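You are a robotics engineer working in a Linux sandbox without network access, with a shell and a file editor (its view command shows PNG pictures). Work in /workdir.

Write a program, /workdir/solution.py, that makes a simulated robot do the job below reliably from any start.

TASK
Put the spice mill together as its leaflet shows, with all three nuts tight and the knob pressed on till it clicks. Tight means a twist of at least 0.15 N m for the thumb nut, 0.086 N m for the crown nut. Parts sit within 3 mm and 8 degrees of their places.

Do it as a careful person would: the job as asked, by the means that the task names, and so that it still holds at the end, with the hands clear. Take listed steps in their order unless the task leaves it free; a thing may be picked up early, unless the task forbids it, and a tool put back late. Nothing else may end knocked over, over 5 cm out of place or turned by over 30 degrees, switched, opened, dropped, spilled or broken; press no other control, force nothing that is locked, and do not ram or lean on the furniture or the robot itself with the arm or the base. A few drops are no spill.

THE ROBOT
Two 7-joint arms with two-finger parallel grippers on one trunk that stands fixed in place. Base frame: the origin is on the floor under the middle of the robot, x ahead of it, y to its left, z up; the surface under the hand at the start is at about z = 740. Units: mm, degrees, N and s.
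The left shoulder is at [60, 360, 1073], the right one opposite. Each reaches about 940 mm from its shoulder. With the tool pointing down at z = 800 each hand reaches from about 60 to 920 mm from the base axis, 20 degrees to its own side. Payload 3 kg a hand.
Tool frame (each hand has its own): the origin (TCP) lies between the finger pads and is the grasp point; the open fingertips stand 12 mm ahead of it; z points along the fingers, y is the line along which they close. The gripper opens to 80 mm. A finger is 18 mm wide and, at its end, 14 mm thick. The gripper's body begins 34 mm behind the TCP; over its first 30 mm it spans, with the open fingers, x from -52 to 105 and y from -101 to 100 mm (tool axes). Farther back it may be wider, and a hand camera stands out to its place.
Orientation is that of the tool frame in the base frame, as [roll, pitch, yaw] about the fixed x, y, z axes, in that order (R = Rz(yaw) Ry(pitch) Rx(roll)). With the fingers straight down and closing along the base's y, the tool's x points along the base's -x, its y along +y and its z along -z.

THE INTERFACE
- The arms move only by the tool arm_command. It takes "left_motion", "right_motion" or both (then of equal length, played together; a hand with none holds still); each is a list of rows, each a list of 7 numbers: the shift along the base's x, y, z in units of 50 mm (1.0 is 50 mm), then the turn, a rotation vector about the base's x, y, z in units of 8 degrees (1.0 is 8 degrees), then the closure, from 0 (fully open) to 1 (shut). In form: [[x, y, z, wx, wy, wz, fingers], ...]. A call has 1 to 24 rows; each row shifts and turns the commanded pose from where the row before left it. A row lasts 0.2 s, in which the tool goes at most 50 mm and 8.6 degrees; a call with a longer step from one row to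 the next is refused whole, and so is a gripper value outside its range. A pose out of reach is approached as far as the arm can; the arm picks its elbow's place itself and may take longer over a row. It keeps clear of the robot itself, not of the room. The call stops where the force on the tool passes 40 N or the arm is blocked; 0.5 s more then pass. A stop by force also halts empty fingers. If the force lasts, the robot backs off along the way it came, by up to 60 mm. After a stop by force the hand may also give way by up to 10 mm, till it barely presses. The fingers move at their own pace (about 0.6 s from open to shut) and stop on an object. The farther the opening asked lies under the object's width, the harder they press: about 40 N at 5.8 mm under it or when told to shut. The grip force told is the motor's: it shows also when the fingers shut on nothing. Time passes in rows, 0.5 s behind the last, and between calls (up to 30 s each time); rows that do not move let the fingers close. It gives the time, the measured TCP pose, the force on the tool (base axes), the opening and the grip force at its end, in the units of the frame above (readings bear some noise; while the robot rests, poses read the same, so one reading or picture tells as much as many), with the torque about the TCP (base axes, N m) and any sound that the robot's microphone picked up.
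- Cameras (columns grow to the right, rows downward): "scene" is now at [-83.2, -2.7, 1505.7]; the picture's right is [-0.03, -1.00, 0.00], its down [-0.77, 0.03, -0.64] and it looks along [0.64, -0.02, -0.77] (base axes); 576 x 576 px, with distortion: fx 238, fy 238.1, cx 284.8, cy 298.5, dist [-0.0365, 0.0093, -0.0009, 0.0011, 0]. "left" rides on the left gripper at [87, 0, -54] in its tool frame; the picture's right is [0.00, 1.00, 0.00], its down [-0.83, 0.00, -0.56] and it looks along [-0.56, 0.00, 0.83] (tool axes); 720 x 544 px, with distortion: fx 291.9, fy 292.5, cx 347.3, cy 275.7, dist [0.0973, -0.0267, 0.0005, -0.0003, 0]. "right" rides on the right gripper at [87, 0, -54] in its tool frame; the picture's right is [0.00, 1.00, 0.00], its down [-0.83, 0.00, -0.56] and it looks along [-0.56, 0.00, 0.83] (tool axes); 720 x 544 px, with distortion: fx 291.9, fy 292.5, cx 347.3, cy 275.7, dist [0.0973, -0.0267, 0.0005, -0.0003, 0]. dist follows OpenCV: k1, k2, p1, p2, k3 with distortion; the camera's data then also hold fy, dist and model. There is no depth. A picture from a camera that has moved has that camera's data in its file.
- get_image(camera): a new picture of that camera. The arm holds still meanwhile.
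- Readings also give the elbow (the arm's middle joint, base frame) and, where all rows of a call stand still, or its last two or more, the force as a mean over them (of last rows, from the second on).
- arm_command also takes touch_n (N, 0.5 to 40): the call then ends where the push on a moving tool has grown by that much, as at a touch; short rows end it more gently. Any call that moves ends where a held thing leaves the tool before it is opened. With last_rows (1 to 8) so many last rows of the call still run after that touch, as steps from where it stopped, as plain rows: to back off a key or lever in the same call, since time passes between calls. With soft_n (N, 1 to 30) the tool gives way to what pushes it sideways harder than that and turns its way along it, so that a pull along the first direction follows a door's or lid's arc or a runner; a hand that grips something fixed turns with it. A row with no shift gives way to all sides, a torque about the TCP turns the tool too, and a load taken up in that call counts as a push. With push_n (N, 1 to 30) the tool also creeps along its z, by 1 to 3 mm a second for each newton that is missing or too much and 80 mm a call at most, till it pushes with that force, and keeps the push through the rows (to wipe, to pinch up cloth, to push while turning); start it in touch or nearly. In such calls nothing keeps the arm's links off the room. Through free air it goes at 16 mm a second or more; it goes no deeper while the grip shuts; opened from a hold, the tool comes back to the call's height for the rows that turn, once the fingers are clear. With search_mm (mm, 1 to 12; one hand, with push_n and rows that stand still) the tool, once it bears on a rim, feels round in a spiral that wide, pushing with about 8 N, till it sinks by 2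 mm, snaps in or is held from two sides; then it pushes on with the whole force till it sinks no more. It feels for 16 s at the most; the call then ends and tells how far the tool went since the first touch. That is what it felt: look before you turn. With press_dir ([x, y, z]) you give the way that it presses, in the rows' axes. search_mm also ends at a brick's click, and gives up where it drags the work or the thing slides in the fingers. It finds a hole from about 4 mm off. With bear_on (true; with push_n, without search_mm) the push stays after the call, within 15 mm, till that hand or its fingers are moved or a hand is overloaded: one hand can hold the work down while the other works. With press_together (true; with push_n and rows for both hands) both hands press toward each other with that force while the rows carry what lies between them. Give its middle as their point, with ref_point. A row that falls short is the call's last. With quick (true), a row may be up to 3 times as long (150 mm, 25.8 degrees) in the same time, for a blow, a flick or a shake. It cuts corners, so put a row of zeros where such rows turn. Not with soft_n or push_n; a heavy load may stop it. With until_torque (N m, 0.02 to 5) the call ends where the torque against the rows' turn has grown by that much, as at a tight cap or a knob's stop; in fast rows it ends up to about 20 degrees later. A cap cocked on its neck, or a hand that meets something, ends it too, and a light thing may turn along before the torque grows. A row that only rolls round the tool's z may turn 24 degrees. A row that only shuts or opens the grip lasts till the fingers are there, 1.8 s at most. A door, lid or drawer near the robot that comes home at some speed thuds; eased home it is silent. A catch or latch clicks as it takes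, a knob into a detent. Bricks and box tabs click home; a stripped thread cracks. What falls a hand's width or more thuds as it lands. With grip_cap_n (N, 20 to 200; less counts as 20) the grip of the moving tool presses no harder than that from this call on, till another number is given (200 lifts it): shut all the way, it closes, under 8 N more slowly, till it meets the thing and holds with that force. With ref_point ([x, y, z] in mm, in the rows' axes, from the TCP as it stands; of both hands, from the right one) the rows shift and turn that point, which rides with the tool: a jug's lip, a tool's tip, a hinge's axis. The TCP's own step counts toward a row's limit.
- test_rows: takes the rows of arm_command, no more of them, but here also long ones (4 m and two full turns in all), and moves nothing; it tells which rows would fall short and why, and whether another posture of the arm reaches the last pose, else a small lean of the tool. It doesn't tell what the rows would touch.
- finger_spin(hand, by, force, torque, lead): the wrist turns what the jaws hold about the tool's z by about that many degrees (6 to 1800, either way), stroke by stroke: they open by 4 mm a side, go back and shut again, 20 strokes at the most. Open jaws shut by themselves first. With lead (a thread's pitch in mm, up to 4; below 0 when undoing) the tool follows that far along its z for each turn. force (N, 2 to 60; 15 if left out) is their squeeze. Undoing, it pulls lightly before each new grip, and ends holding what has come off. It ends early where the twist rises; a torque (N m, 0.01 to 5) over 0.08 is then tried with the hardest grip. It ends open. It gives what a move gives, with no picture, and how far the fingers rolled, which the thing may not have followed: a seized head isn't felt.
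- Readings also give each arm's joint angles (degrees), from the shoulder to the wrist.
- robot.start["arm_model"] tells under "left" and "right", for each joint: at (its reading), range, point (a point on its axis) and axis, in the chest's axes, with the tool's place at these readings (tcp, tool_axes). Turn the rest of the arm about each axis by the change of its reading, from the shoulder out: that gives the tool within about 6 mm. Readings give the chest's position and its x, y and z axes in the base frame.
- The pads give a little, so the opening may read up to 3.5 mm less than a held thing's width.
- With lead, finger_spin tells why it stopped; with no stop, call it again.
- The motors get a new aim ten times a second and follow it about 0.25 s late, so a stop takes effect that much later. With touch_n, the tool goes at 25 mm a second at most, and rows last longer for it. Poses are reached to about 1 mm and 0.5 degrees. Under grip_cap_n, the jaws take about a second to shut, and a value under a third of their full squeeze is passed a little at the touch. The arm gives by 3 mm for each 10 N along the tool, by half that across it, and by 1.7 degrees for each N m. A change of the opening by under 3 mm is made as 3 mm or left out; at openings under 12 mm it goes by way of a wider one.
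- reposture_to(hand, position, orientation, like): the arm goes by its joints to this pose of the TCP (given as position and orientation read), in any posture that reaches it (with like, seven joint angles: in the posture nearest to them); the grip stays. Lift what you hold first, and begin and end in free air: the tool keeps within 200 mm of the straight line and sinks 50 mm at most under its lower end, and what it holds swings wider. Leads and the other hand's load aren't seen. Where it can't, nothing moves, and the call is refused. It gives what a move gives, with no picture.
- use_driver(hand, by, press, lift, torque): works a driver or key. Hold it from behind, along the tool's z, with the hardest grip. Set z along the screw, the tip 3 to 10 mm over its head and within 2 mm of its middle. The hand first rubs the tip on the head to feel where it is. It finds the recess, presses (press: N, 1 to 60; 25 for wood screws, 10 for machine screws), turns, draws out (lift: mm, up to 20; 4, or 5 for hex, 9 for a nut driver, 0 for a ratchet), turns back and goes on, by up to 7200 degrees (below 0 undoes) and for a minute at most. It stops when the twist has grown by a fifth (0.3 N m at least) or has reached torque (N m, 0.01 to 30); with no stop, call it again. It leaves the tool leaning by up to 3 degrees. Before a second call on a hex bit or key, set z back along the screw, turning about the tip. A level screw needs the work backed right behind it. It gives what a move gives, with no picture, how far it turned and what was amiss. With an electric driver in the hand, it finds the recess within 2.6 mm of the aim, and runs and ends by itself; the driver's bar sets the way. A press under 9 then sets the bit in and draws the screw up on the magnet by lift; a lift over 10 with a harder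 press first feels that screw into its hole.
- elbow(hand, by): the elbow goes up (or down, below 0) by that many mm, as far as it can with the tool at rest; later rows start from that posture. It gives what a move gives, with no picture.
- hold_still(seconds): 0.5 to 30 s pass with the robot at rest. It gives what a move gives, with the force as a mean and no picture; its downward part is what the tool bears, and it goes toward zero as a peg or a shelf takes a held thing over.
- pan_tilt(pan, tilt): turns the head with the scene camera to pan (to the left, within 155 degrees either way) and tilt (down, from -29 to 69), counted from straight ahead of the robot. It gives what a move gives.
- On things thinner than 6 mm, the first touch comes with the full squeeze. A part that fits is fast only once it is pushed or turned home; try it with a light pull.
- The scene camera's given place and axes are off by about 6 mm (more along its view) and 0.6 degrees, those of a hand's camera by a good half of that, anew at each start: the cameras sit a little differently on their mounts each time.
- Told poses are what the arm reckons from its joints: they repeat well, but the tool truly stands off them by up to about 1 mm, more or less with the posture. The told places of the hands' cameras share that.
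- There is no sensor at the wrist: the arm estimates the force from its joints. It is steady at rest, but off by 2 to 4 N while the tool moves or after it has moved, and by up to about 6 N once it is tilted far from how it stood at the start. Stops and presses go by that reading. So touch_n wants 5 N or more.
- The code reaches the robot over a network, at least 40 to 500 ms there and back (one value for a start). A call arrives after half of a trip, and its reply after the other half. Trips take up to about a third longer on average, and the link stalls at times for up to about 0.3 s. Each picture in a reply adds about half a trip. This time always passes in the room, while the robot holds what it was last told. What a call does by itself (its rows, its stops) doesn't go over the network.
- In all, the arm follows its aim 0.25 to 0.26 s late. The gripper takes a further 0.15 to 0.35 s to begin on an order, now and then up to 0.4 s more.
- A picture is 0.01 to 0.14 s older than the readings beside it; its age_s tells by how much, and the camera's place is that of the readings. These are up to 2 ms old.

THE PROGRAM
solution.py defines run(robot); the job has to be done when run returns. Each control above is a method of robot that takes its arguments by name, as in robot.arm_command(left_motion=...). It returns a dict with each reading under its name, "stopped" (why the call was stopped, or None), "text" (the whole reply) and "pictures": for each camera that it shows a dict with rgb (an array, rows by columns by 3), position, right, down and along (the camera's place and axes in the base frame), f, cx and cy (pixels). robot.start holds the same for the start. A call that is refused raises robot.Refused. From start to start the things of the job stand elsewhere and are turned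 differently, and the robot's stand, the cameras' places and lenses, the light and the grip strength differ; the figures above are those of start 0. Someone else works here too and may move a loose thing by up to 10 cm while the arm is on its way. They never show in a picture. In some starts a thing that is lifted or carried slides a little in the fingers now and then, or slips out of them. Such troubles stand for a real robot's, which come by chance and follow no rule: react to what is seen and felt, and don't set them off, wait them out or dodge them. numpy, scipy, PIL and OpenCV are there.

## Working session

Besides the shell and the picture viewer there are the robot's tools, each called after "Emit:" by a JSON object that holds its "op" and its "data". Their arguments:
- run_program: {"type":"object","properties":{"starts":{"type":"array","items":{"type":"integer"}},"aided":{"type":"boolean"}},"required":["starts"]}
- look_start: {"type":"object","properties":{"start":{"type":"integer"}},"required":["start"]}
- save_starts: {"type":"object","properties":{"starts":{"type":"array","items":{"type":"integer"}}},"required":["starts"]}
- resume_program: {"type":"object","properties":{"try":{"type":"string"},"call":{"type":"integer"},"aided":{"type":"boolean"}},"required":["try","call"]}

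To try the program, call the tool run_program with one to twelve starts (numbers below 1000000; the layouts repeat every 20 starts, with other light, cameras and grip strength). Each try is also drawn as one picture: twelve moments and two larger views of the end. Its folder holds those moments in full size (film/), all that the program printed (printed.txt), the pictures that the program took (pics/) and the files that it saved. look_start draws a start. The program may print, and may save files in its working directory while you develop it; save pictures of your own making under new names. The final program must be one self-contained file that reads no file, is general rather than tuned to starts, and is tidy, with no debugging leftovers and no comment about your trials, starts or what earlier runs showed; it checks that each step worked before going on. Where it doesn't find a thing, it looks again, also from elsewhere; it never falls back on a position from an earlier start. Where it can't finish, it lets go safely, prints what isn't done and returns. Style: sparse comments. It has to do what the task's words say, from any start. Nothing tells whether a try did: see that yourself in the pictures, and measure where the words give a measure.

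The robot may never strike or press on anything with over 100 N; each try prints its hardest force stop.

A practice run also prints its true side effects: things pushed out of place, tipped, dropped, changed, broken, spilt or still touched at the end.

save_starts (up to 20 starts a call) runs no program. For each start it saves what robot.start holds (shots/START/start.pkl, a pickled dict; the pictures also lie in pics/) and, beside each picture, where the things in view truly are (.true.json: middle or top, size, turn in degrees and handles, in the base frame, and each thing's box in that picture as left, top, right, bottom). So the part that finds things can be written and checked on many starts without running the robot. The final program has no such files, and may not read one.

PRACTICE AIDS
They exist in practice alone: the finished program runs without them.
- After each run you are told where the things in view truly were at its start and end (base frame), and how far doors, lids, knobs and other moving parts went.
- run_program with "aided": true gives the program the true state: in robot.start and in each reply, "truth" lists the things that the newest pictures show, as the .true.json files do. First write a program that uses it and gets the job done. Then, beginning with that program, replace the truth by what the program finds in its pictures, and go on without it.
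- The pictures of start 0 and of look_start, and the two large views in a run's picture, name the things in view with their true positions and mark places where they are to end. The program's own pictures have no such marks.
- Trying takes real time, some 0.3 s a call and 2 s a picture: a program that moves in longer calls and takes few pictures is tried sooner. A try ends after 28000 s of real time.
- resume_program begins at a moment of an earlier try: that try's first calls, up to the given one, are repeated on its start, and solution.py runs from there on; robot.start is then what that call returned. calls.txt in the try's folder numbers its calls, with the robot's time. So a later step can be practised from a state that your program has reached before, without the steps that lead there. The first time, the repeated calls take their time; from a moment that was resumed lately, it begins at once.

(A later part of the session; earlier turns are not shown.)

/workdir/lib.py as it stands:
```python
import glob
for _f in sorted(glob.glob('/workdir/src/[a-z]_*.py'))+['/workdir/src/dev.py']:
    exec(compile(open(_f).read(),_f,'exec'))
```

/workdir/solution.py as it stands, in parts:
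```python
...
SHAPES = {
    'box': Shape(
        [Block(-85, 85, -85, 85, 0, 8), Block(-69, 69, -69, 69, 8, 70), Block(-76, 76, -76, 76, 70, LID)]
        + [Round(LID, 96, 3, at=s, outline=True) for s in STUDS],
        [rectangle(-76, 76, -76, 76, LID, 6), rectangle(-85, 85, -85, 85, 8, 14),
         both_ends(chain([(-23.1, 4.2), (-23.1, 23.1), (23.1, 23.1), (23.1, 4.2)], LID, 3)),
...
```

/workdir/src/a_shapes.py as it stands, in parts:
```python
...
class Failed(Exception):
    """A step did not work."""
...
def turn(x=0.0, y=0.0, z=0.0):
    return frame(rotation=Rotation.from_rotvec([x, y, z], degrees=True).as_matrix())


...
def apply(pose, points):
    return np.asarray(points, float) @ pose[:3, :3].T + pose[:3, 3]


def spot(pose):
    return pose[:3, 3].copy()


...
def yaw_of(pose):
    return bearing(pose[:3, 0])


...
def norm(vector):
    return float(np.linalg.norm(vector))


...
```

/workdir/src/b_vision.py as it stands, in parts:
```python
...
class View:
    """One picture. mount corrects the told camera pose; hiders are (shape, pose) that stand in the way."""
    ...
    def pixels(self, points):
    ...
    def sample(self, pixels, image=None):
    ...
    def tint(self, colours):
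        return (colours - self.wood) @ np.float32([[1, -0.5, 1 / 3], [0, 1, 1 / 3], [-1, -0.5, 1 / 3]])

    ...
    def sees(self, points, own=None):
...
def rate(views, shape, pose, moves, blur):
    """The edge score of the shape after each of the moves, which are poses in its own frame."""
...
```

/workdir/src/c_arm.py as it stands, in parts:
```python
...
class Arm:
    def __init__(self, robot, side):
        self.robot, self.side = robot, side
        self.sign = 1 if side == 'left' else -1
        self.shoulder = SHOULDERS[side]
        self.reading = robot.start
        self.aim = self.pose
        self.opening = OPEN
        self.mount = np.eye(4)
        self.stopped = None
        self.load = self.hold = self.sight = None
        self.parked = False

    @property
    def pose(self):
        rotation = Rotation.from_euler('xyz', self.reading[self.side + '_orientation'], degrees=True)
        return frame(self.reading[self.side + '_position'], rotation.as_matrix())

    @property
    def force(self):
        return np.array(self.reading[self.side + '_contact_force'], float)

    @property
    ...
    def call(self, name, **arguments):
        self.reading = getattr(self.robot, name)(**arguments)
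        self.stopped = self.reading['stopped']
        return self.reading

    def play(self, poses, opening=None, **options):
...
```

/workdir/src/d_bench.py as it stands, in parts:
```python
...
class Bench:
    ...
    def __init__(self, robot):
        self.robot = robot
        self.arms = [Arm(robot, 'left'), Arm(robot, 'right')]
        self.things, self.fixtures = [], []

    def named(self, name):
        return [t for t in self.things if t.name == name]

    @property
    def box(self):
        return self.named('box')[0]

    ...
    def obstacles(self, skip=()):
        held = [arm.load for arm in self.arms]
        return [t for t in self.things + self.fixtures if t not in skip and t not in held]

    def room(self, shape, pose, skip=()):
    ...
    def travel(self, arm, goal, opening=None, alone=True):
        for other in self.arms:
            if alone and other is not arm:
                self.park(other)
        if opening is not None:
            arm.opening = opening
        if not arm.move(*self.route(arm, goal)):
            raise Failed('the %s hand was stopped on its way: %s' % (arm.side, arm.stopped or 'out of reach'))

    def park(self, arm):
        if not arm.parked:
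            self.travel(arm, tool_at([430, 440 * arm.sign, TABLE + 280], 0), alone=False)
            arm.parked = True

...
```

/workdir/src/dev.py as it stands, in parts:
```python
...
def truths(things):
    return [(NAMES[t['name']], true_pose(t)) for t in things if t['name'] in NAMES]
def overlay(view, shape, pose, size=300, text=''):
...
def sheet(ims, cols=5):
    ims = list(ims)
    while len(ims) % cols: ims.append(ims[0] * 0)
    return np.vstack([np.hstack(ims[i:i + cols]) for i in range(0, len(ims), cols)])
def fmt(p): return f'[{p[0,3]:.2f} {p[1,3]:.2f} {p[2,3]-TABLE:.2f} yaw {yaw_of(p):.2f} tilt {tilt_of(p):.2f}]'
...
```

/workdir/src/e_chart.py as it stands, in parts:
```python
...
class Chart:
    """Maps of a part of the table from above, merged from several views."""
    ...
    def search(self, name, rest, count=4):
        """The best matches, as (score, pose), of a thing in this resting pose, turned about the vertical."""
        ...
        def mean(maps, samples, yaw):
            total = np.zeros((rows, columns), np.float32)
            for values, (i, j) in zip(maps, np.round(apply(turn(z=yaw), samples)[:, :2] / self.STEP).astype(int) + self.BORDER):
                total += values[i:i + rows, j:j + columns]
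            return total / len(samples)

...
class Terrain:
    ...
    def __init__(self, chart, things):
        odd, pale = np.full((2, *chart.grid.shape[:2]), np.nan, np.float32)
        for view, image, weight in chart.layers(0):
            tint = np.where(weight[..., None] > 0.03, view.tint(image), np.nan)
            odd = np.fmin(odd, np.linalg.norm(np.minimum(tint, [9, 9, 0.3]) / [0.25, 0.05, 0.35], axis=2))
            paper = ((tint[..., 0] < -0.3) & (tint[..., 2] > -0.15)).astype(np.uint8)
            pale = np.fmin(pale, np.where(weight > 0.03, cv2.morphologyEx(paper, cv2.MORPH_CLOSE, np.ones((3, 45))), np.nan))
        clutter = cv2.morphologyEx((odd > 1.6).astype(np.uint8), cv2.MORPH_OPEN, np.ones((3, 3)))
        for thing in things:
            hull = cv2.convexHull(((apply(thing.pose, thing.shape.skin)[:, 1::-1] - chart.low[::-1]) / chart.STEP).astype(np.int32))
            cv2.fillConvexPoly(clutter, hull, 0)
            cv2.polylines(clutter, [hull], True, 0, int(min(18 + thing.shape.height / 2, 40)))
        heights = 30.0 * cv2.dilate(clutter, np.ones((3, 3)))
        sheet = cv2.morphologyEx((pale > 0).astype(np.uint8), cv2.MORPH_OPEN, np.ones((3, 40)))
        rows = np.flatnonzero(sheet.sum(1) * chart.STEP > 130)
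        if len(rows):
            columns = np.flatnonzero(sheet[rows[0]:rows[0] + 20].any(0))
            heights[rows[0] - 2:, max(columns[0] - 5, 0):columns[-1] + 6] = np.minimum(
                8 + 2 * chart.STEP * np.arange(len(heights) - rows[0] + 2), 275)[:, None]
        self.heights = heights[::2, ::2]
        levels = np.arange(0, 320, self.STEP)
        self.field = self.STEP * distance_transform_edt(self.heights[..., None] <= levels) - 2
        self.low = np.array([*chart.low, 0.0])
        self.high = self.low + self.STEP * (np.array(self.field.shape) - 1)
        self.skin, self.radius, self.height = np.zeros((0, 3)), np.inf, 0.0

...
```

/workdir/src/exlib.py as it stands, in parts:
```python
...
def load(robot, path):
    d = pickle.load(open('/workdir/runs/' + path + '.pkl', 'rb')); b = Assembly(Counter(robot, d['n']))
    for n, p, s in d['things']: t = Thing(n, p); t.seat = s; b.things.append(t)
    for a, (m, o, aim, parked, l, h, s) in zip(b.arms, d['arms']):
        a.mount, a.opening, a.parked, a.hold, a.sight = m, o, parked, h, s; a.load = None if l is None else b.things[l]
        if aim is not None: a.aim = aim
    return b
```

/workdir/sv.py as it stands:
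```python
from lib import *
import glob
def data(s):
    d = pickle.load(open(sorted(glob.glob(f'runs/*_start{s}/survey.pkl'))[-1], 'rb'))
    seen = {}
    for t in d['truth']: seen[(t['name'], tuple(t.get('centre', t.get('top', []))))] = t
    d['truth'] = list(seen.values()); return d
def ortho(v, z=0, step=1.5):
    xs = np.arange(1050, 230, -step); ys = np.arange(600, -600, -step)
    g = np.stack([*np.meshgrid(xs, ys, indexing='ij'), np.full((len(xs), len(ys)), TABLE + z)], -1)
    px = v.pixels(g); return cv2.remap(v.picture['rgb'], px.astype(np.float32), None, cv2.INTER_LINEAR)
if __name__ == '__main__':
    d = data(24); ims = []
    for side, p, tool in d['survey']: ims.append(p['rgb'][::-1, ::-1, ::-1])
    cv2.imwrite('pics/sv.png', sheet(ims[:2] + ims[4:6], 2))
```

```bash
cd /workdir && cat > sv6.py <<'EOF'
from sv import *
ims=[]
for s in (23,33,22,29):
    d=data(s); T=truths(d['truth'])
    mounts,pose=pickle.load(open(f'pics/mount{s}.pkl','rb'))
    views=[View(p,mounts[side],tool) for side,p,tool in d['survey']]
    for v in views: v.hiders=[(SHAPES['box'],pose)]
    ch=Chart(views); q=[p for n,p in T if n=='drawer'][0]
    m=ch.search('drawer',np.eye(4),4)
    print(s,fmt(q)); 
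    for sc,p in m: print('   ',round(sc,2),fmt(p))
    order=np.argsort([norm(spot(v.pose)-spot(q)) for v in views])
    vs=[views[i] for i in order if views[i].sees(apply(q,[[0,35,36]])).all()][:4]
    for v in (vs*4)[:4]:
        ims.append(overlay(v,SHAPES['drawer'],q))
    best=m[0][1]
    ims.append(overlay(vs[0],SHAPES['drawer'],best))
cv2.imwrite('pics/sv.png',sheet(ims,5))
EOF
python3 sv6.py
```

```text
23 [542.64 -117.09 0.00 yaw -85.00 tilt 0.00]
    0.27 [552.00 -116.00 0.00 yaw -85.72 tilt 0.00]
    0.15 [622.00 -360.00 0.00 yaw -108.37 tilt 0.00]
    0.12 [778.00 -98.00 0.00 yaw -110.88 tilt 0.00]
    0.11 [570.00 -356.00 0.00 yaw 95.62 tilt 0.00]
33 [522.08 -52.30 0.00 yaw -68.00 tilt 0.00]
    0.31 [532.00 -50.00 0.00 yaw -68.10 tilt 0.00]
    0.23 [840.00 -94.00 0.00 yaw -88.24 tilt 0.00]
    0.14 [646.00 222.00 0.00 yaw 168.59 tilt 0.00]
    0.09 [614.00 -18.00 0.00 yaw 110.72 tilt 0.00]
22 [469.79 -114.88 0.00 yaw 164.00 tilt 0.00]
    0.38 [466.00 -116.00 0.00 yaw 166.08 tilt 0.00]
    0.14 [918.00 -258.00 0.00 yaw -0.16 tilt 0.00]
    0.1 [442.00 -214.00 0.00 yaw -15.26 tilt 0.00]
    0.08 [744.00 -462.00 0.00 yaw -95.78 tilt 0.00]
29 [773.05 -302.38 0.00 yaw -73.00 tilt 0.00]
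    0.22 [776.00 -304.00 0.00 yaw -73.14 tilt 0.00]
    0.1 [522.00 -168.00 0.00 yaw -173.79 tilt 0.00]
    0.1 [698.00 -462.00 0.00 yaw -90.75 tilt 0.00]
    0.08 [552.00 244.00 0.00 yaw 158.53 tilt 0.00]
```

View /workdir/pics/sv.png

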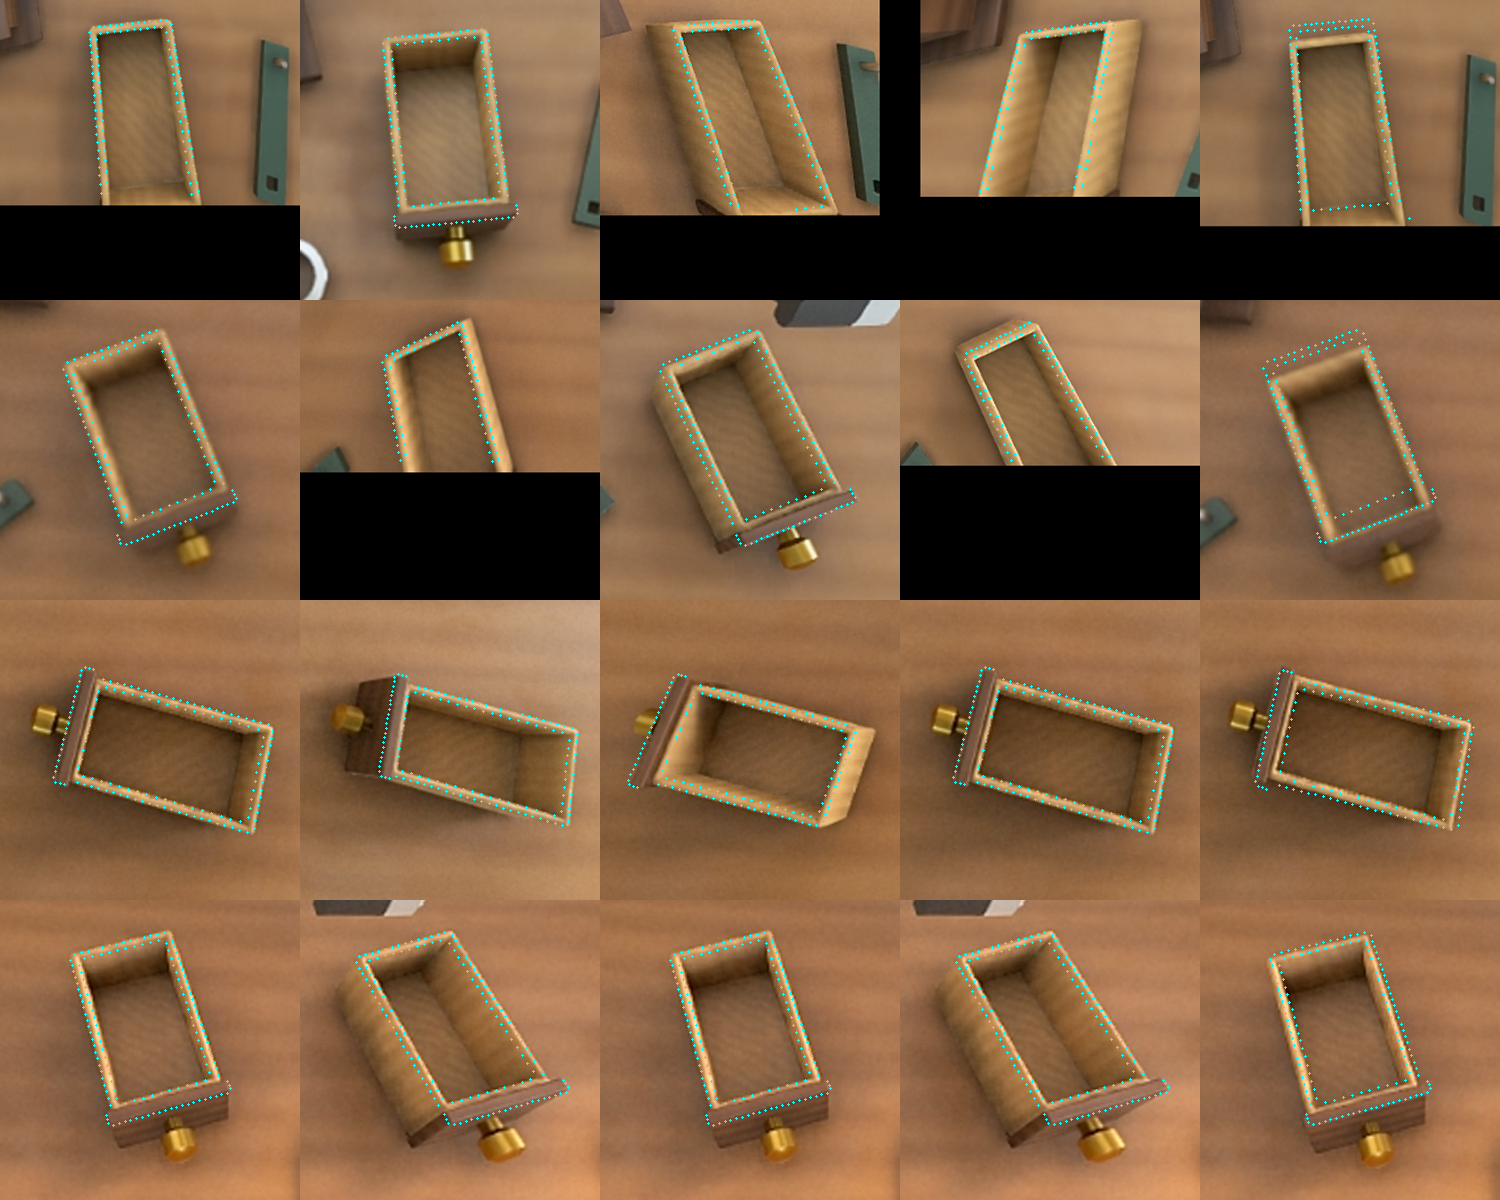

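```bash
cd /workdir && cut -c1-210 runs/017_start1/printed.txt | tail -48; echo; cut -c1-170 runs/022_start1/printed.txt | head -48; echo; cut -c1-260 runs/023_start1/printed.txt
```

```text
0 yaw -50.2 z 87.7 [-0.2  -0.1   0.07] [-0.8   1.2   0.05] [ 0.2  -0.68  0.05] [-5.4  0.4 -0.9] -0.11 -0.12 22.8 16.1  []
1 yaw -49.7 z 87.4 [ 0.1  -0.7   0.55] [-2.    0.9   0.23] [ 0.52 -1.16  0.03] [-6.2  4.8  1. ] -0.19 -0.17 22.8 17.5  []
2 yaw -49.8 z 87.2 [ 0.4  -1.5   0.53] [-1.5  0.6  0.3] [ 1.32 -1.52 -0.06] [-5.   0.4 -1.3] -0.13 -0.07 22.8 17.9  []
3 yaw -50.0 z 86.9 [ 0.9 -1.3  0.2] [-0.3  -0.7   0.18] [ 1.92 -1.76 -0.19] [-5.8  0.3 -2.5] -0.09 -0.11 22.8 18.1  []
4 yaw -50.4 z 86.6 [ 1.9  -0.7   0.88] [ 1.8  -0.9   0.76] [ 2.04 -1.48 -0.26] [ 0.2 -0.8 -1.7] -0.02 -0.02 22.8 16.7  []
5 yaw -50.1 z 86.3 [ 1.7  -0.7   0.76] [ 1.3  -0.7   0.64] [ 1.32 -1.12 -0.57] [-0.2 -0.3 -0.3] -0.07 -0.19 22.8 17.5  []
6 yaw -49.8 z 86.1 [ 1.7  -0.1   0.54] [ 2.   -0.8   0.32] [ 0.8  -0.84 -0.82] [ 2.7 -0.7 -1.8] -0.07 -0.08 22.8 18.3  []
7 yaw -50.2 z 85.8 [1.1  0.   0.92] [ 2.   -0.6   0.79] [ 0.   -0.52 -0.95] [ 3.3  0.2 -0.6] 0.02 -0.14 22.8 17.4  []
8 yaw -49.9 z 85.5 [0.2  0.4  0.89] [ 1.4  -1.    1.07] [-0.8  -0.28 -1.27] [ 3.8 -1.4 -0.8] -0.14 -0.05 22.8 15.7  []
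9 yaw -50.2 z 85.2 [-0.4   1.1   1.37] [ 1.   -0.7   1.45] [-1.36  0.12 -1.7 ] [ 7.2 -1.3 -1.9] -0.1 -0.13 22.8 18.0  []
10 yaw -50.0 z 84.9 [-1.    1.4   1.05] [ 0.7  -0.5   0.73] [-1.76  0.4  -2.29] [ 7.7  0.  -0.6] -0.06 0.01 22.8 17.5  []
11 yaw -50.3 z 84.7 [-1.8   1.1   0.53] [-0.6  -0.4   0.71] [-2.04  0.6  -2.58] [ 4.2 -0.7  0.1] -0.04 -0.07 22.8 17.1  []
12 yaw -49.8 z 84.4 [-1.7   1.5   0.21] [-0.3  -0.6   0.18] [-1.8   0.76 -2.86] [ 4.4 -2.6 -1.3] -0.1 -0.07 22.8 17.4  []
13 yaw -50.5 z 84.1 [-1.8   1.6   0.68] [ 0.4  -0.5   0.26] [-1.68  1.   -2.94] [ 2.8 -5.3 -3.2] -0.09 -0.01 22.8 17.3  []
14 yaw -49.7 z 83.8 [-1.9   1.8   1.16] [ 0.2  -0.5   1.34] [-1.84  1.2  -3.05] [ 3.  -3.1 -0.3] -0.09 -0.04 22.8 18.0  []
15 yaw -50.0 z 83.6 [-2.    2.    0.44] [ 0.4  -0.5   0.32] [-1.92  1.4  -3.58] [ 5.3 -3.8 -1.2] 0.01 -0.08 22.8 17.3  []
16 yaw -50.0 z 83.3 [-2.1   2.    1.02] [ 0.1 -0.3  0.9] [-2.08  1.6  -3.71] [ 2.6 -4.1  0. ] -0.15 -0.05 22.8 16.9  []
17 yaw -50.0 z 83.0 [-2.7  2.5  0.8] [-0.1  -0.3   0.67] [-2.12  1.72 -4.07] [ 5.9 -2.6 -2.9] -0.09 -0.14 22.8 17.7  []
18 yaw -50.4 z 82.7 [-2.9   2.5   0.87] [-0.7  -0.2   0.85] [-2.08  1.84 -4.34] [ 1.9 -2.3 -1.7] -0.07 -0.02 22.8 17.6  []
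19 yaw -49.5 z 82.4 [-3.    2.2   0.25] [-0.8  -0.2  -0.07] [-1.8   1.92 -4.69] [-0.4 -6.8 -1. ] -0.14 0.01 22.8 15.8  []
CHECKPOINT near call 307 t 476.7
20 yaw -50.4 z 82.2 [-3.1   2.5   1.03] [-0.3  -0.1   1.01] [-1.48  2.   -4.66] [-2.2 -6.9  0.3] -0.09 -0.13 22.8 17.3  []
21 yaw -50.1 z 81.9 [-2.7   2.7   0.11] [-0.1  -0.2   0.39] [-1.36  2.04 -5.07] [-0.8 -3.7 -0.6] -0.08 -0.19 22.8 18.1  []
22 yaw -50.1 z 81.6 [-2.7   2.6   0.89] [ 0.2  -0.3   0.66] [-1.32  2.12 -5.22] [ 2.7 -6.4 -1.3] -0.03 0.03 22.8 17.3  []
23 yaw -49.3 z 81.3 [-2.6   3.1   1.06] [ 0.7  -0.3   0.84] [-1.4   2.24 -5.49] [ 0.1 -4.2 -1.7] 0.03 0.04 22.8 18.5  []
24 yaw 36.0 z 81.3 [-2.7   3.2   0.74] [-2.    2.9   0.88] [-2.    2.9   0.88] [-1.6 -2.3 -1.8] -0.19 0.11 23.6 14.6 stopped in row 3 (right hand): the torque grew by the amount []
  regrip t=508.2 right p=[597.3 -26.1 100.1] err=[-1.5  -0.24 -0.05] rot=[-0.13  0.39 -0.59] F=[-2.4 -0.5 -0.2] T=[ 0.15  0.05 -0.19] w=23.5 gf=17.1 stop=None []
    46.6 -0.15 23.1 []
    43.4 -0.03 23.0 []
    40.8 0.1 22.8 []
    38.1 0.25 22.8 []
    34.9 0.17 23.0 []
  regrip t=515.6 right p=[598.4 -26.5  99.2] err=[-1.32  0.   -0.84] rot=[-0.19 -0.12 -0.48] F=[-1.6 -0.3  0.2] T=[-0.06  0.3  -0.03] w=23.6 gf=30.0 stop=None []
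    46.6 -0.11 23.3 []
    43.3 -0.16 23.0 []
    40.6 -0.12 22.6 []
    37.9 0.37 22.6 []
    35.1 0.29 22.6 []
  regrip t=523.5 right p=[599.3 -26.9 100.2] err=[-0.9   0.16 -0.05] rot=[-0.11  0.09 -0.88] F=[-5.  -1.7 -0.9] T=[ 0.28 -0.2  -0.09] w=23.6 gf=29.8 stop=None []
    46.4 -0.02 23.5 []
    43.6 -0.07 23.1 []
    40.2 -0.21 22.8 []
    37.7 0.04 22.6 []
    35.2 0.28 22.6 []
0 nut thumb nut [599.36 -27.05 81.19 yaw -89.71 tilt 0.00] d=[-0.55  0.06  0.46] r=[ 0. -0.  0.] s=0.58
CHECKPOINT spun call 339 t 531.4

0 yaw -44.8 z 142.5 [-0.5 -0.3 -1.8] 0.03 0.04 20.9 RF [-1.6, -3.2, 1.1] [-1.8, -3.1, 1.1] [656.8, -48.5, 877.2]  [] []
1 yaw -45.3 z 142.3 [-0.1 -1.2 -1.2] 0.1 0.01 20.9 RF [-1.7, -3.1, 1.1] [-1.3, -3.2, 1.4] [656.8, -48.4, 877.2]  [] []
2 yaw -44.8 z 142.1 [-0.2 -0.8 -1. ] 0.04 0.05 20.9 RF [-0.2, -3.2, 1.4] [-0.4, -3.0, 1.3] [656.7, -48.5, 877.1]  [] []
3 yaw -44.8 z 141.9 [ 0.1 -1.4 -0.8] 0.01 0.12 20.9 RF [-1.4, -3.2, 0.5] [-1.4, -3.3, 0.5] [656.8, -48.4, 877.1]  [] []
4 yaw -45.3 z 141.7 [-0.1  1.2 -1. ] 0.04 0.14 20.9 RF [-1.3, -3.5, 1.6] [-2.6, -4.3, 1.8] [656.8, -48.4, 877.2]  [] []
5 yaw -44.9 z 141.5 [-0.9 -1.7 -0.8] 0.12 0.18 20.9 RF [-3.1, -4.5, -0.1] [-3.1, -4.5, -0.1] [656.8, -48.5, 877.1]  [] []
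6 yaw -45.1 z 141.3 [-0.1 -0.2 -1.4] 0.05 0.13 20.9 RF [-2.1, -4.5, 0.3] [-1.9, -4.6, 0.4] [656.8, -48.4, 877.2]  [] []
7 yaw -45.1 z 141.3 [-0.5 -0.8 -1.6] 0.04 0.05 20.9 RF [-1.9, -4.6, 0.3] [-1.2, -2.8, 1.3] [656.8, -48.7, 877.1]  [] []
8 yaw -45.0 z 141.3 [-2.   0.7 -0.6] 0.01 0.13 20.9 RF [-1.7, -2.4, 2.1] [-1.9, -2.3, 1.0] [656.7, -48.5, 877.1]  [] []
9 yaw -44.9 z 141.3 [-1. -1. -1.] 0.14 0.15 20.9 RF [-1.5, -1.8, 0.8] [-1.4, -1.9, 0.9] [656.8, -48.4, 877.1]  [] []
10 yaw -45.0 z 141.3 [-0.7 -0.7 -0.8] 0.15 0.05 20.9 RF [-1.2, -1.7, 0.4] [-2.3, -2.7, -1.1] [656.8, -48.4, 877.2]  [] []
11 yaw -44.9 z 141.3 [ 2.3 -1.5 -1.6] 0.15 0.38 20.9 RF [-1.4, -2.1, -0.8] [-4.3, -1.8, -0.6] [656.0, -48.0, 877.1]  [] []
12 yaw -44.9 z 141.3 [ 0.6 -1.3  0.6] 0.23 0.28 20.9 RF [-1.7, -1.2, 0.4] [-3.5, -1.3, -0.6] [656.1, -48.2, 877.2]  [] []
13 yaw -44.8 z 141.3 [ 0.  -2.2 -1.3] 0.13 0.24 20.9 RF [-2.5, -0.9, 0.5] [-2.8, -0.5, 0.3] [656.1, -48.1, 877.1]  [] []
14 yaw -45.1 z 141.3 [-0.3 -1.7 -0.3] 0.18 0.31 20.9 RF [-2.1, -0.5, 0.9] [-1.9, -3.2, 0.1] [656.3, -48.3, 877.2]  [] []
15 yaw 33.0 z 141.3 [-0.1 -1.8 -0.1] 0.07 0.01 22.3 RF [-1.4, -2.8, 1.5] [-1.3, -4.2, 0.8] [655.8, -47.7, 877.0] stopped in row 2 (left hand): the torque grew by the amou
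16 yaw -45.0 z 141.3 [ 0.7 -2.7 -0.7] 0.16 0.1 20.9 RF [-1.9, -4.5, 1.3] [-1.6, -3.1, 1.1] [655.8, -48.0, 877.1]  [] []
17 yaw -44.8 z 141.3 [ 0.2 -1.5 -0.5] 0.11 0.04 20.9 RF [-1.5, -3.1, 1.2] [-2.9, -1.9, 0.2] [655.8, -47.8, 877.1]  [] []
18 yaw 36.8 z 141.3 [-1.7 -2.3 -1.9] 0.04 0.06 21.8 RF [-2.6, -2.1, 1.1] [-0.2, -1.6, 1.2] [654.3, -47.4, 876.5] stopped in row 2 (left hand): the torque grew by the amou
19 yaw 38.6 z 141.3 [ 0.8 -1.5 -1. ] -0.01 0.18 21.1 RF [-0.5, -1.9, 1.6] [-3.0, -2.0, 1.4] [652.9, -47.0, 876.5] stopped in row 2 (left hand): the torque grew by the amo
20 yaw 32.4 z 141.3 [-1.5 -2.1  0. ] 0.04 0.11 21.8 RF [-0.7, -2.8, 2.3] [0.2, -2.6, 0.8] [652.1, -46.3, 876.5] stopped in row 3 (left hand): the torque grew by the amoun
  regrip t=957.0 left p=[657.8  30.4 154.5] err=[-0.5  -0.2  -1.15] rot=[0.14 0.14 0.1 ] F=[-1.9 -1.5 -1.4] T=[ 0.09 -0.09  0.07] w=21.2 gf=17.7 stop=None ['stops so far:
    42.1 0.01 21.1 [-0.3, -2.5, 0.3] [652.1, -46.7, 876.4] []
    39.5 0.24 21.1 [-1.7, -1.8, 0.4] [651.4, -46.5, 876.2] []
    36.8 0.3 21.1 [-3.5, -1.6, 1.5] [651.2, -46.4, 876.2] []
    33.4 0.23 21.4 [-3.4, -1.5, 1.7] [651.2, -46.4, 876.3] []
    30.5 0.25 21.6 [-3.0, -1.4, 1.5] [651.3, -46.5, 876.3] []
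    27.5 0.29 21.9 [-3.1, -1.3, 1.4] [651.3, -46.5, 876.3] []
    24.3 0.23 22.3 [-2.8, -1.1, 1.3] [651.5, -46.5, 876.3] []
    21.6 0.24 22.3 [-2.5, -1.2, 1.2] [651.6, -46.6, 876.2] []
    18.3 0.34 22.4 [-2.2, -1.4, 1.2] [651.7, -46.7, 876.2] []
    15.4 0.25 22.4 [-1.8, -1.6, 1.1] [651.7, -46.7, 876.2] []
  regrip t=969.7 left p=[658.2  30.8 154.6] err=[-0.1   0.2  -1.05] rot=[ 0.    0.14 -0.09] F=[-1.6 -1.3 -0.1] T=[ 0.06 -0.14  0.12] w=21.1 gf=29.6 stop=None ['stops so f
    41.9 0.08 20.7 [-0.6, -1.6, 1.7] [651.7, -46.6, 876.3] []
    39.0 0.24 20.7 [-2.0, -0.7, 0.6] [651.5, -46.5, 876.1] []
    36.2 0.43 20.7 [-3.5, -1.5, 0.9] [651.1, -46.3, 876.1] []
    33.3 0.38 20.7 [-3.4, -1.6, 0.9] [651.1, -46.4, 876.1] []
    30.3 0.28 20.7 [-3.6, -1.5, 0.8] [651.0, -46.3, 876.1] []
    27.2 0.29 20.7 [-3.7, -1.5, 0.9] [651.0, -46.3, 876.1] []
    24.4 0.39 20.7 [-3.7, -1.5, 0.8] [651.0, -46.3, 876.1] []
    21.2 0.45 20.7 [-4.0, -1.5, 1.0] [650.8, -46.2, 876.3] []
    18.2 0.48 20.7 [-4.1, -1.7, 0.9] [650.7, -46.2, 876.3] []
    15.3 0.39 20.7 [-4.2, -1.4, 1.0] [650.7, -46.2, 876.3] []
CHECKPOINT spun call 599 t 984.4
2 found knob [612.37 -269.27 12.57 yaw -53.09 tilt 90.00] d=[-2.39 -1.14 -0.43] r=[0.   0.   7.95] s=0.73
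3 held knob [612.97 -270.49 13.93 yaw -53.13 tilt 91.43] d=[ 0.78 -1.09  1.36] r=[1.15 0.86 0.01] s=0.52
4 carried knob [476.21 0.92 43.83 yaw 149.86 tilt 3.50] d=[ 1.42 -1.   -0.56] r=[-1.7  -2.93 -0.04] s=0.58
5 found knob [475.19 1.77 0.85 yaw 149.87 tilt 3.39] d=[-1.06  0.84  0.85] r=[ 0.  0. -0.] s=0.67

-56.4682088025931 123.53278438923695
0 box box [657.62 30.23 -0.32 yaw -90.43 tilt 0.00] d=[ 0.06 -0.08 -0.2 ] r=[ 0.   -0.   -0.03] s=0.80
1 crank crank [658.12 30.03 132.88 yaw -94.69 tilt 0.00] d=[ 0.49 -0.2  -0.3 ] r=[ 0.   -0.   -4.26] s=0.82
2 crank crank [658.12 30.03 132.88 yaw -94.69 tilt 0.00] d=[ 0.49 -0.2  -0.3 ] r=[ 0.   -0.   -4.26] s=0.82
pin [652.23 -41.73 880.88]
0.0863767512159086
CHECKPOINT over call 660 t 1074.7
  touch 2.6 t=1076.7 left p=[653.1 -40.8 172.3] err=[0. 0. 0.] rot=[0. 0. 0.] F=[0.2 0.  0.7] T=[ 0.   -0.16  0.17] w=24.5 gf=30.1 stop=stopped in row 1 (left hand): the force on the tool changed by as much as was asked; the commanded pose now lies on the row'
  push 2.0 t=1078.8 left p=[653.1 -41.  171.7] err=[0. 0. 0.] rot=[0. 0. 0.] F=[-0.9  0.   8.9] T=[ 0.11 -0.3   0.12] w=24.5 gf=30.1 stop=None ['stops so far: 1, the hardest at 40 N']
  push 1.4 t=1080.9 left p=[653.7 -41.4 171.1] err=[0. 0. 0.] rot=[0. 0. 0.] F=[-1.5  1.7 15.8] T=[ 0.1  -0.27  0.15] w=24.5 gf=30.5 stop=None ['stops so far: 1, the hardest at 40 N']
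  push 0.1 t=1083.0 left p=[654.2 -40.6 169.8] err=[0. 0. 0.] rot=[0. 0. 0.] F=[-0.1  2.6 22.8] T=[ 0.14 -0.04  0.11] w=24.5 gf=30.2 stop=None ['heard: snap', 'stops so far: 1, the hardest at 40 N']
  push -0.1 t=1085.1 left p=[654.9 -40.8 169.6] err=[0. 0. 0.] rot=[0. 0. 0.] F=[-0.1  3.2 27.7] T=[ 0.14 -0.05  0.11] w=24.5 gf=29.3 stop=None ['stops so far: 1, the hardest at 40 N']
CHECKPOINT pressed call 670 t 1085.1
  pull 0.4 t=1086.3 left p=[654.9 -40.1 170.1] err=[0. 0. 0.] rot=[0. 0. 0.] F=[-0.8 -1.6  1.7] T=[ 0.17 -0.17  0.14] w=24.5 gf=30.5 stop=stopped in row 1 (left hand): the force on the tool changed by as much as was asked; the commanded pose now lies on the ro
```

```bash
cd /workdir && cut -c1-200 runs/009_start1/printed.txt | head -14; echo; cut -c1-200 runs/010_start1/printed.txt | head -24; grep -h -E "seated|sink|search" runs/01[1289]_start1/printed.txt | cut -c1-170; python3 - <<'EOF'
import json
t=json.load(open('/workdir/shots/1/pics/000_scene.true.json'))
print(t.keys()); print(t['things'][0]); print([x['name'] for x in t['things']])
EOF
```

```text
  down t=41.5 right p=[659.2  32.1  83. ] err=[1.16 0.37 0.39] rot=[ 0.07 -0.07  0.21] F=[-0.2 -0.3 -1.3] T=[0.03 0.02 0.09] w=11.7 gf=0.1 stop=None []
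  spread t=53.5 right p=[658.8  31.6  82.6] err=[ 0.76 -0.13 -0.01] rot=[-0.07  0.07  0.01] F=[-2.3 -1.9  0.5] T=[0.33 0.03 0.01] w=18.9 gf=0.1 stop=None []
  drag t=56.9 right p=[638.4  36.4  82.8] err=[ 0.36 -0.33  0.19] rot=[-0.   -0.    0.21] F=[ 1.  -1.2 -2.9] T=[-0.22  0.65 -0.17] w=18.9 gf=0.1 stop=None []
  drag t=58.9 right p=[619.5  41.2  82.9] err=[ 1.46 -0.53  0.29] rot=[-0.   -0.   -0.09] F=[ 4.5  0.  -0.2] T=[-0.19  0.79 -0.07] w=18.9 gf=0.1 stop=None []
  drag t=61.1 right p=[599.5  46.4  83.1] err=[ 1.46 -0.33  0.49] rot=[-0.   -0.    0.01] F=[ 3.9 -3.5 -0.6] T=[ 0.75  0.47 -0.2 ] w=18.9 gf=0.1 stop=None []
  inhand box  [-0.34  0.74  0.41] [ 0.26  0.03 -0.3 ] 0.86
  turn t=64.3 right p=[598.6  47.6  82.9] err=[0.56 0.87 0.29] rot=[-0.05  0.13  0.01] F=[-0.6 -0.6 -1.2] T=[0.09 0.05 0.33] w=18.9 gf=0.0 stop=None []
  turn t=66.6 right p=[598.8  47.6  82.6] err=[ 0.76  0.87 -0.01] rot=[ 0.21  0.08 -0.79] F=[-0.8  0.1 -0.4] T=[ 0.05 -0.05 -0.83] w=18.9 gf=0.1 stop=None []
  turn t=72.2 right p=[598.5  46.9  82.1] err=[ 0.46  0.17 -0.51] rot=[0.26 0.17 0.11] F=[-3.4 -0.7 -2.4] T=[ 0.23 -0.64 -0.06] w=18.9 gf=0.1 stop=None []
  turn t=74.9 right p=[598.6  48.2  82.2] err=[ 0.56  1.47 -0.41] rot=[ 0.19  0.25 -0.39] F=[ 0.5  3.6 -2.2] T=[-0.14 -0.03 -0.28] w=18.9 gf=0.1 stop=None []
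  inhand box  [-0.75  0.43 -0.45] [ 0.4  -0.04 -0.14] 0.88
  free t=77.4 right p=[598.7  47.2  82.2] err=[ 0.66  0.47 -0.41] rot=[0.19 0.25 0.11] F=[-1.3 -0.6 -0.4] T=[ 0.11 -0.05 -0.01] w=12.6 gf=0.0 stop=None []
[597.88 47.87 -0.79 yaw -10.31 tilt 0.41]
look box [597.79 48.85 -0.83 yaw -9.98 tilt 0.41] was [597.88 47.87 -0.79 yaw -10.31 tilt 0.41] 0.59 0.86

look drawer [721.89 -256.85 -1.13 yaw 179.06 tilt 0.00] was [722.62 -256.51 0.00 yaw 179.00 tilt 0.00] 0.45 0.54
  down t=51.1 right p=[ 721.5 -272.    25.2] err=[ 1.02  0.36 -0.03] rot=[ 0.    0.1  -0.16] F=[-1.8 -0.3  0.5] T=[ 0.13 -0.08  0.03] w=80.1 gf=0.1 stop=None []
  shut t=53.7 right p=[ 721.6 -272.    25.3] err=[1.12 0.36 0.07] rot=[0.   0.   0.04] F=[-0.9 -0.7 -0.4] T=[0.26 0.01 0.06] w=58.0 gf=29.8 stop=None []
   offset [ 0.15  0.06 -0.57]
  lifted t=55.1 right p=[ 721. -272.   85.] err=[ 0.52  0.36 -0.23] rot=[0.   0.1  0.04] F=[-1.4  0.7 -1.6] T=[ 0.03  0.   -0.09] w=58.0 gf=29.4 stop=None []
  inhand drawer  [ 0.55  0.33 -0.54] [-0.27  1.09  0.72] 0.62
[659.78 30.85 -0.39 yaw -89.98 tilt 0.00]
  inhand drawer  [-0.7  -0.75  0.34] [-0.16 -1.27 -0.82] 0.51
  before t=66.2 right p=[482.   32.1  36.6] err=[ 0.44 -0.12 -0.05] rot=[ 0.38  0.21 -0.04] F=[-0.5 -0.5 -1.4] T=[ 0.13 -0.17 -0.2 ] w=58.0 gf=30.0 stop=None []
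  mouth t=72.4 right p=[499.4  31.2  36.2] err=[ 0.47 -0.48 -0.29] rot=[ 0.12  0.13 -0.02] F=[-1.6  0.4 -1.1] T=[ 0.03  0.08 -0.04] w=58.0 gf=29.9 stop=None []
  in t=75.3 right p=[556.4  31.6  35.9] err=[ 0.28 -0.57 -0.4 ] rot=[ 0.22  0.13 -0.02] F=[-1.1 -1.4 -1.8] T=[0.08 0.03 0.05] w=58.0 gf=30.2 stop=None []
  set t=76.2 right p=[556.6  31.9  35.4] err=[ 0.48 -0.27  1.1 ] rot=[ 0.32  0.03 -0.02] F=[-1.3 -1.7  1. ] T=[ 0.23 -0.02  0.02] w=58.0 gf=29.9 stop=None []
  behind t=81.6 right p=[494.   31.2  35.7] err=[ 0.96 -0.27  0.08] rot=[-0.    0.1  -0.09] F=[-0.5  0.2 -1. ] T=[ 0.09 -0.04  0.01] w=0.0 gf=23.3 stop=None []
  pushed t=84.5 right p=[548.6  31.5  35.5] err=[ 0.56 -0.06 -0.11] rot=[-0.    0.1  -0.09] F=[-1.4 -0.3 -0.5] T=[ 0.02 -0.12 -0.06] w=0.0 gf=23.1 stop=None []
  pushed t=85.3 right p=[550.3  31.8  35.4] err=[-1.74  0.23 -0.21] rot=[-0.    0.2  -0.09] F=[-6.1 -2.5  0.4] T=[ 0.07  0.03 -0.11] w=0.0 gf=23.3 stop=None []
look block [515.15 176.80 -0.04 yaw -80.08 tilt 0.00] was [516.00 177.00 0.00 yaw -80.00 tilt 0.00] 0.64 0.92
look spindle [515.74 177.08 5.96 yaw -80.08 tilt 0.00] was [515.15 176.80 5.96 yaw -80.08 tilt 0.00] 0.51 0.88
  down t=115.0 left p=[515.8 177.2  80.4] err=[-0.26 -0.32  0.56] rot=[-0.18 -0.13  0.08] F=[-0.7 -1.5 -0.3] T=[ 0.14 -0.08 -0.02] w=29.9 gf=0.1 stop=None []
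  shut t=117.1 left p=[515.8 177.2  80.4] err=[-0.26 -0.32  0.56] rot=[-0.08 -0.12  0.08] F=[-0.7 -1.4 -0.3] T=[ 0.15 -0.07 -0.01] w=8.7 gf=29.4 stop=None []
   offset [ 0.21  0.03 -0.56]
  lifted t=118.3 left p=[515.7 177.5 120.4] err=[-0.36 -0.02  0.56] rot=[-0.18 -0.13  0.08] F=[-0.9 -0.6 -1.2] T=[ 0.1  -0.04  0.06] w=9.0 gf=29.9 stop=None []
  inhand spindle  [-0.6   0.49 -1.08] [-0.14 -1.02 -0.02] 0.81
look box [657.79 31.75 -0.23 yaw -89.80 tilt 0.00] was [658.04 31.74 -0.39 yaw -89.91 tilt 0.00] 0.62 0.83
  inhand spindle  [ 0.3   0.25 -0.57] [0.11 0.54 0.03] 0.84
  sink 0.4 t=212.0 left p=[658.1  32.1 120.4] err=[-0.35 -0.29  0.05] rot=[-0.1   0.2  -0.04] F=[-0.7 -1.4 -2. ] T=[ 0.14 -0.02  0.04] w=44.4 gf=29.9 stop=None []
4 seated ring [657.76 30.76 69.64 yaw -90.22 tilt 0.00] d=[-0.09 -0.89 -0.1 ] r=[ 0.   -0.   -0.34] s=0.85
  sink -0.0 t=253.4 right p=[657.2  31.6 120.2] err=[-0.11  0.13  0.07] rot=[ 0.22 -0.36 -0.28] F=[-1.5 -1.7 -1.9] T=[ 0.25 -0.2   0.14] w=13.9 gf=30.5 stop=None []
9 seated spacer [657.68 31.81 86.64 yaw -119.83 tilt 0.00] d=[ 0.09 -0.    0.71] r=[0. 0. 0.] s=0.81
  sink 0.4 t=296.6 left p=[658.1  32.9 121.5] err=[0.51 1.17 1.62] rot=[-0.31  0.04  0.24] F=[0.8 0.4 2.9] T=[0.16 0.09 0.12] w=20.7 gf=30.2 stop=None []
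14 seated hopper [657.12 31.93 78.77 yaw -134.80 tilt 0.00] d=[-0.66 -0.13  1.28] r=[-0.   -0.    0.04] s=0.86
  sink 0.6 t=564.1 right p=[657.8  29.5 132.6] err=[0. 0. 0.] rot=[0. 0. 0.] F=[-1.4 -0.7  0.7] T=[ 0.16 -0.16  0.05] w=20.9 gf=30.0 stop=stopped in row 1 (right hand): t
4 seated washer [657.31 29.72 120.52 yaw 29.57 tilt 0.00] d=[ 0.08 -0.03  0.74] r=[-0.  0. -0.] s=0.50
  sink 16.0 t=597.7 right p=[658.   31.1 154.6] err=[0. 0. 0.] rot=[0. 0. 0.] F=[-0.7 -0.5  1.2] T=[ 0.08 -0.08 -0.03] w=37.1 gf=29.6 stop=stopped in row 1 (right hand): 
  search 0.3 t=604.7 right p=[656.6  28.8 138.9] err=[0. 0. 0.] rot=[0. 0. 0.] F=[-1.7  1.5 -1.1] T=[ 0.11 -0.14  0.01] w=37.1 gf=29.6 stop=stopped in row 3 (right hand):
  sink 0.3 t=605.6 right p=[656.6  28.8 138.9] err=[0.   0.   1.34] rot=[0. 0. 0.] F=[-2.3  0.6  0.6] T=[ 0.1  -0.12  0.  ] w=37.1 gf=29.9 stop=None []
9 seated collar [657.26 29.81 124.55 yaw 164.56 tilt 0.00] d=[ 0.03 -0.18 -0.05] r=[ 0. -0. -0.] s=0.77
  sink 6.8 t=672.1 right p=[661.2  12.3 153. ] err=[0. 0. 0.] rot=[0. 0. 0.] F=[-0.6  0.2 -1.5] T=[ 0.07 -0.02 -0.11] w=17.5 gf=30.0 stop=stopped in row 1 (right hand): t
  search -0.7 t=690.0 right p=[663.1  14.  145.4] err=[0. 0. 0.] rot=[0. 0. 0.] F=[-6.6 -1.   4.6] T=[0.17 0.04 0.07] w=17.5 gf=29.7 stop=None ['the right tool went since
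  sink -0.7 t=690.8 right p=[662.9  13.9 145.4] err=[-0.2  -0.1   0.33] rot=[ 0.02 -0.1  -0.7 ] F=[-9.2 -2.7  7.1] T=[ 0.19 -0.03  0.02] w=17.5 gf=30.6 stop=None ['stops 
7 seated crank [657.86 29.98 132.58 yaw -76.36 tilt 0.00] d=[ 0.51  0.17 -0.33] r=[ 0.   0.  -0.2] s=0.60
dict_keys(['time_s', 'things'])
{'name': 'spice mill box', 'centre': [659.0, 31.0, 788.0], 'size': [170.0, 170.0, 96.0], 'yaw': -90.0, 'tilt': 0, 'foot_top_z': [740.0, 836.0], 'box': [256, 202, 305, 252]}
['spice mill box', 'mill drawer', 'mill spindle', 'cone burr', 'ring burr', 'brass spacer', 'mill hopper', 'nylon washer', 'copper collar', 'mill crank', 'thumb nut', 'thumb nut', 'crown nut', 'crank knob', 'spindle block', 'spice mill leaflet']
```

```bash
cd /workdir && python3 - <<'EOF'
import re
p='src/c_arm.py'; s=open(p).read()
s=s.replace("""        self.load = self.hold = self.sight = None
""","""        self.load = self.hold = self.sight = self.other = None
""")
s=s.replace("""        self.reading = getattr(self.robot, name)(**arguments)
        self.stopped = self.reading['stopped']
        return self.reading
""","""        self.reading = self.other.reading = getattr(self.robot, name)(**arguments)
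        self.stopped = self.reading['stopped']
        if self.stopped:
            self.other.aim = self.other.pose
""")
open(p,'w').write(s)
p='src/d_bench.py'; s=open(p).read()
s=s.replace("""        self.things, self.fixtures = [], []
""","""        self.arms[0].other, self.arms[1].other = self.arms[::-1]
        self.things, self.fixtures = [], []
""")
s=s.replace("""        for other in self.arms:
            if alone and other is not arm:
                self.park(other)
""","""        if alone:
            self.park(arm.other)
""")
s=s.replace("for t in self.things + self.fixtures\n                           if t is not target","for t in self.things\n                           if t is not target")
s=s.replace("""    @property
    def box(self):""","""    def loose(self, name):
        things = [t for t in self.named(name) if t.seat is None]
        if not things:
            raise Failed('the %s is not to be seen' % name)
        return things[0]

    @property
    def box(self):""")
s=s.replace("return self.named('box')[0]","return self.loose('box')")
open(p,'w').write(s)
p='src/e_chart.py'; s=open(p).read()
s=s.replace("rows = np.flatnonzero(sheet.sum(1) * chart.STEP > 130)","rows = np.flatnonzero((sheet * (abs(chart.grid[..., 1]) < 330)).sum(1) * chart.STEP > 130)")
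open(p,'w').write(s)
EOF
git init -q 2>/dev/null; mv src/f_hands.py src/g_hands.py; mv src/g_steps.py src/j_steps.py
cat > sv7.py <<'EOF'
from sv import *
import sys
LABEL=np.array([(x,-69.2,z) for x in range(-20,21,4) for z in (55,57,59,61,63)],float)
for s in range(20,34):
    d=data(s); T=truths(d['truth']); box=[p for n,p in T if n=='box'][0]
    mounts,pose=pickle.load(open(f'pics/mount{s}.pkl','rb'))
    views=[View(p,mounts[side],tool) for side,p,tool in d['survey']+d['calib']]
    out=[]
    for yaw in (0,90,180,270):
        q=box@turn(z=yaw); vals=[]
        for v in views:
            pts=apply(q,LABEL); seen=v.sees(pts,(SHAPES['box'],q))
            if seen.mean()>.6: vals.append(np.quantile(v.tint(v.sample(v.pixels(pts[seen])))[:,1],.8))
        r=rate(views[8:],SHAPES['box'],q,[np.eye(4)],1.0)[0]
        out.append(f'{r:.2f} n{len(vals)} {np.median(vals) if vals else 9:.3f}')
    print(s,round(yaw_of(box)),' | '.join(out))
EOF
python3 sv7.py
```

```text
20 -90 0.52 n1 0.225 | 0.39 n2 -0.041 | 0.52 n0 9.000 | 0.39 n3 -0.015
21 -90 0.50 n1 0.220 | 0.36 n2 -0.049 | 0.50 n0 9.000 | 0.36 n2 -0.014
22 -97 0.50 n3 0.209 | 0.37 n2 -0.060 | 0.50 n0 9.000 | 0.37 n0 9.000
23 13 0.53 n1 0.235 | 0.39 n0 9.000 | 0.53 n2 -0.001 | 0.39 n1 -0.027
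24 -3 0.52 n2 0.251 | 0.40 n0 9.000 | 0.52 n2 -0.023 | 0.40 n1 -0.011
25 100 0.43 n0 9.000 | 0.31 n2 -0.004 | 0.43 n3 -0.041 | 0.31 n1 -0.057
26 -90 0.53 n1 0.223 | 0.39 n2 -0.037 | 0.53 n0 9.000 | 0.39 n2 -0.009
27 -177 0.50 n3 0.229 | 0.36 n2 -0.021 | 0.50 n1 -0.043 | 0.36 n0 9.000
28 -92 0.51 n2 0.233 | 0.38 n1 -0.054 | 0.51 n0 9.000 | 0.38 n2 -0.018
29 -90 0.51 n2 0.201 | 0.38 n2 -0.063 | 0.51 n0 9.000 | 0.38 n2 -0.004
30 179 0.55 n3 0.228 | 0.41 n1 -0.005 | 0.55 n1 -0.050 | 0.41 n0 9.000
31 -177 0.55 n2 0.226 | 0.39 n1 -0.024 | 0.55 n2 -0.050 | 0.39 n0 9.000
32 89 0.53 n0 9.000 | 0.37 n1 0.012 | 0.53 n1 -0.034 | 0.37 n0 9.000
33 -96 0.47 n3 0.215 | 0.36 n2 -0.050 | 0.47 n0 9.000 | 0.36 n0 9.000
```

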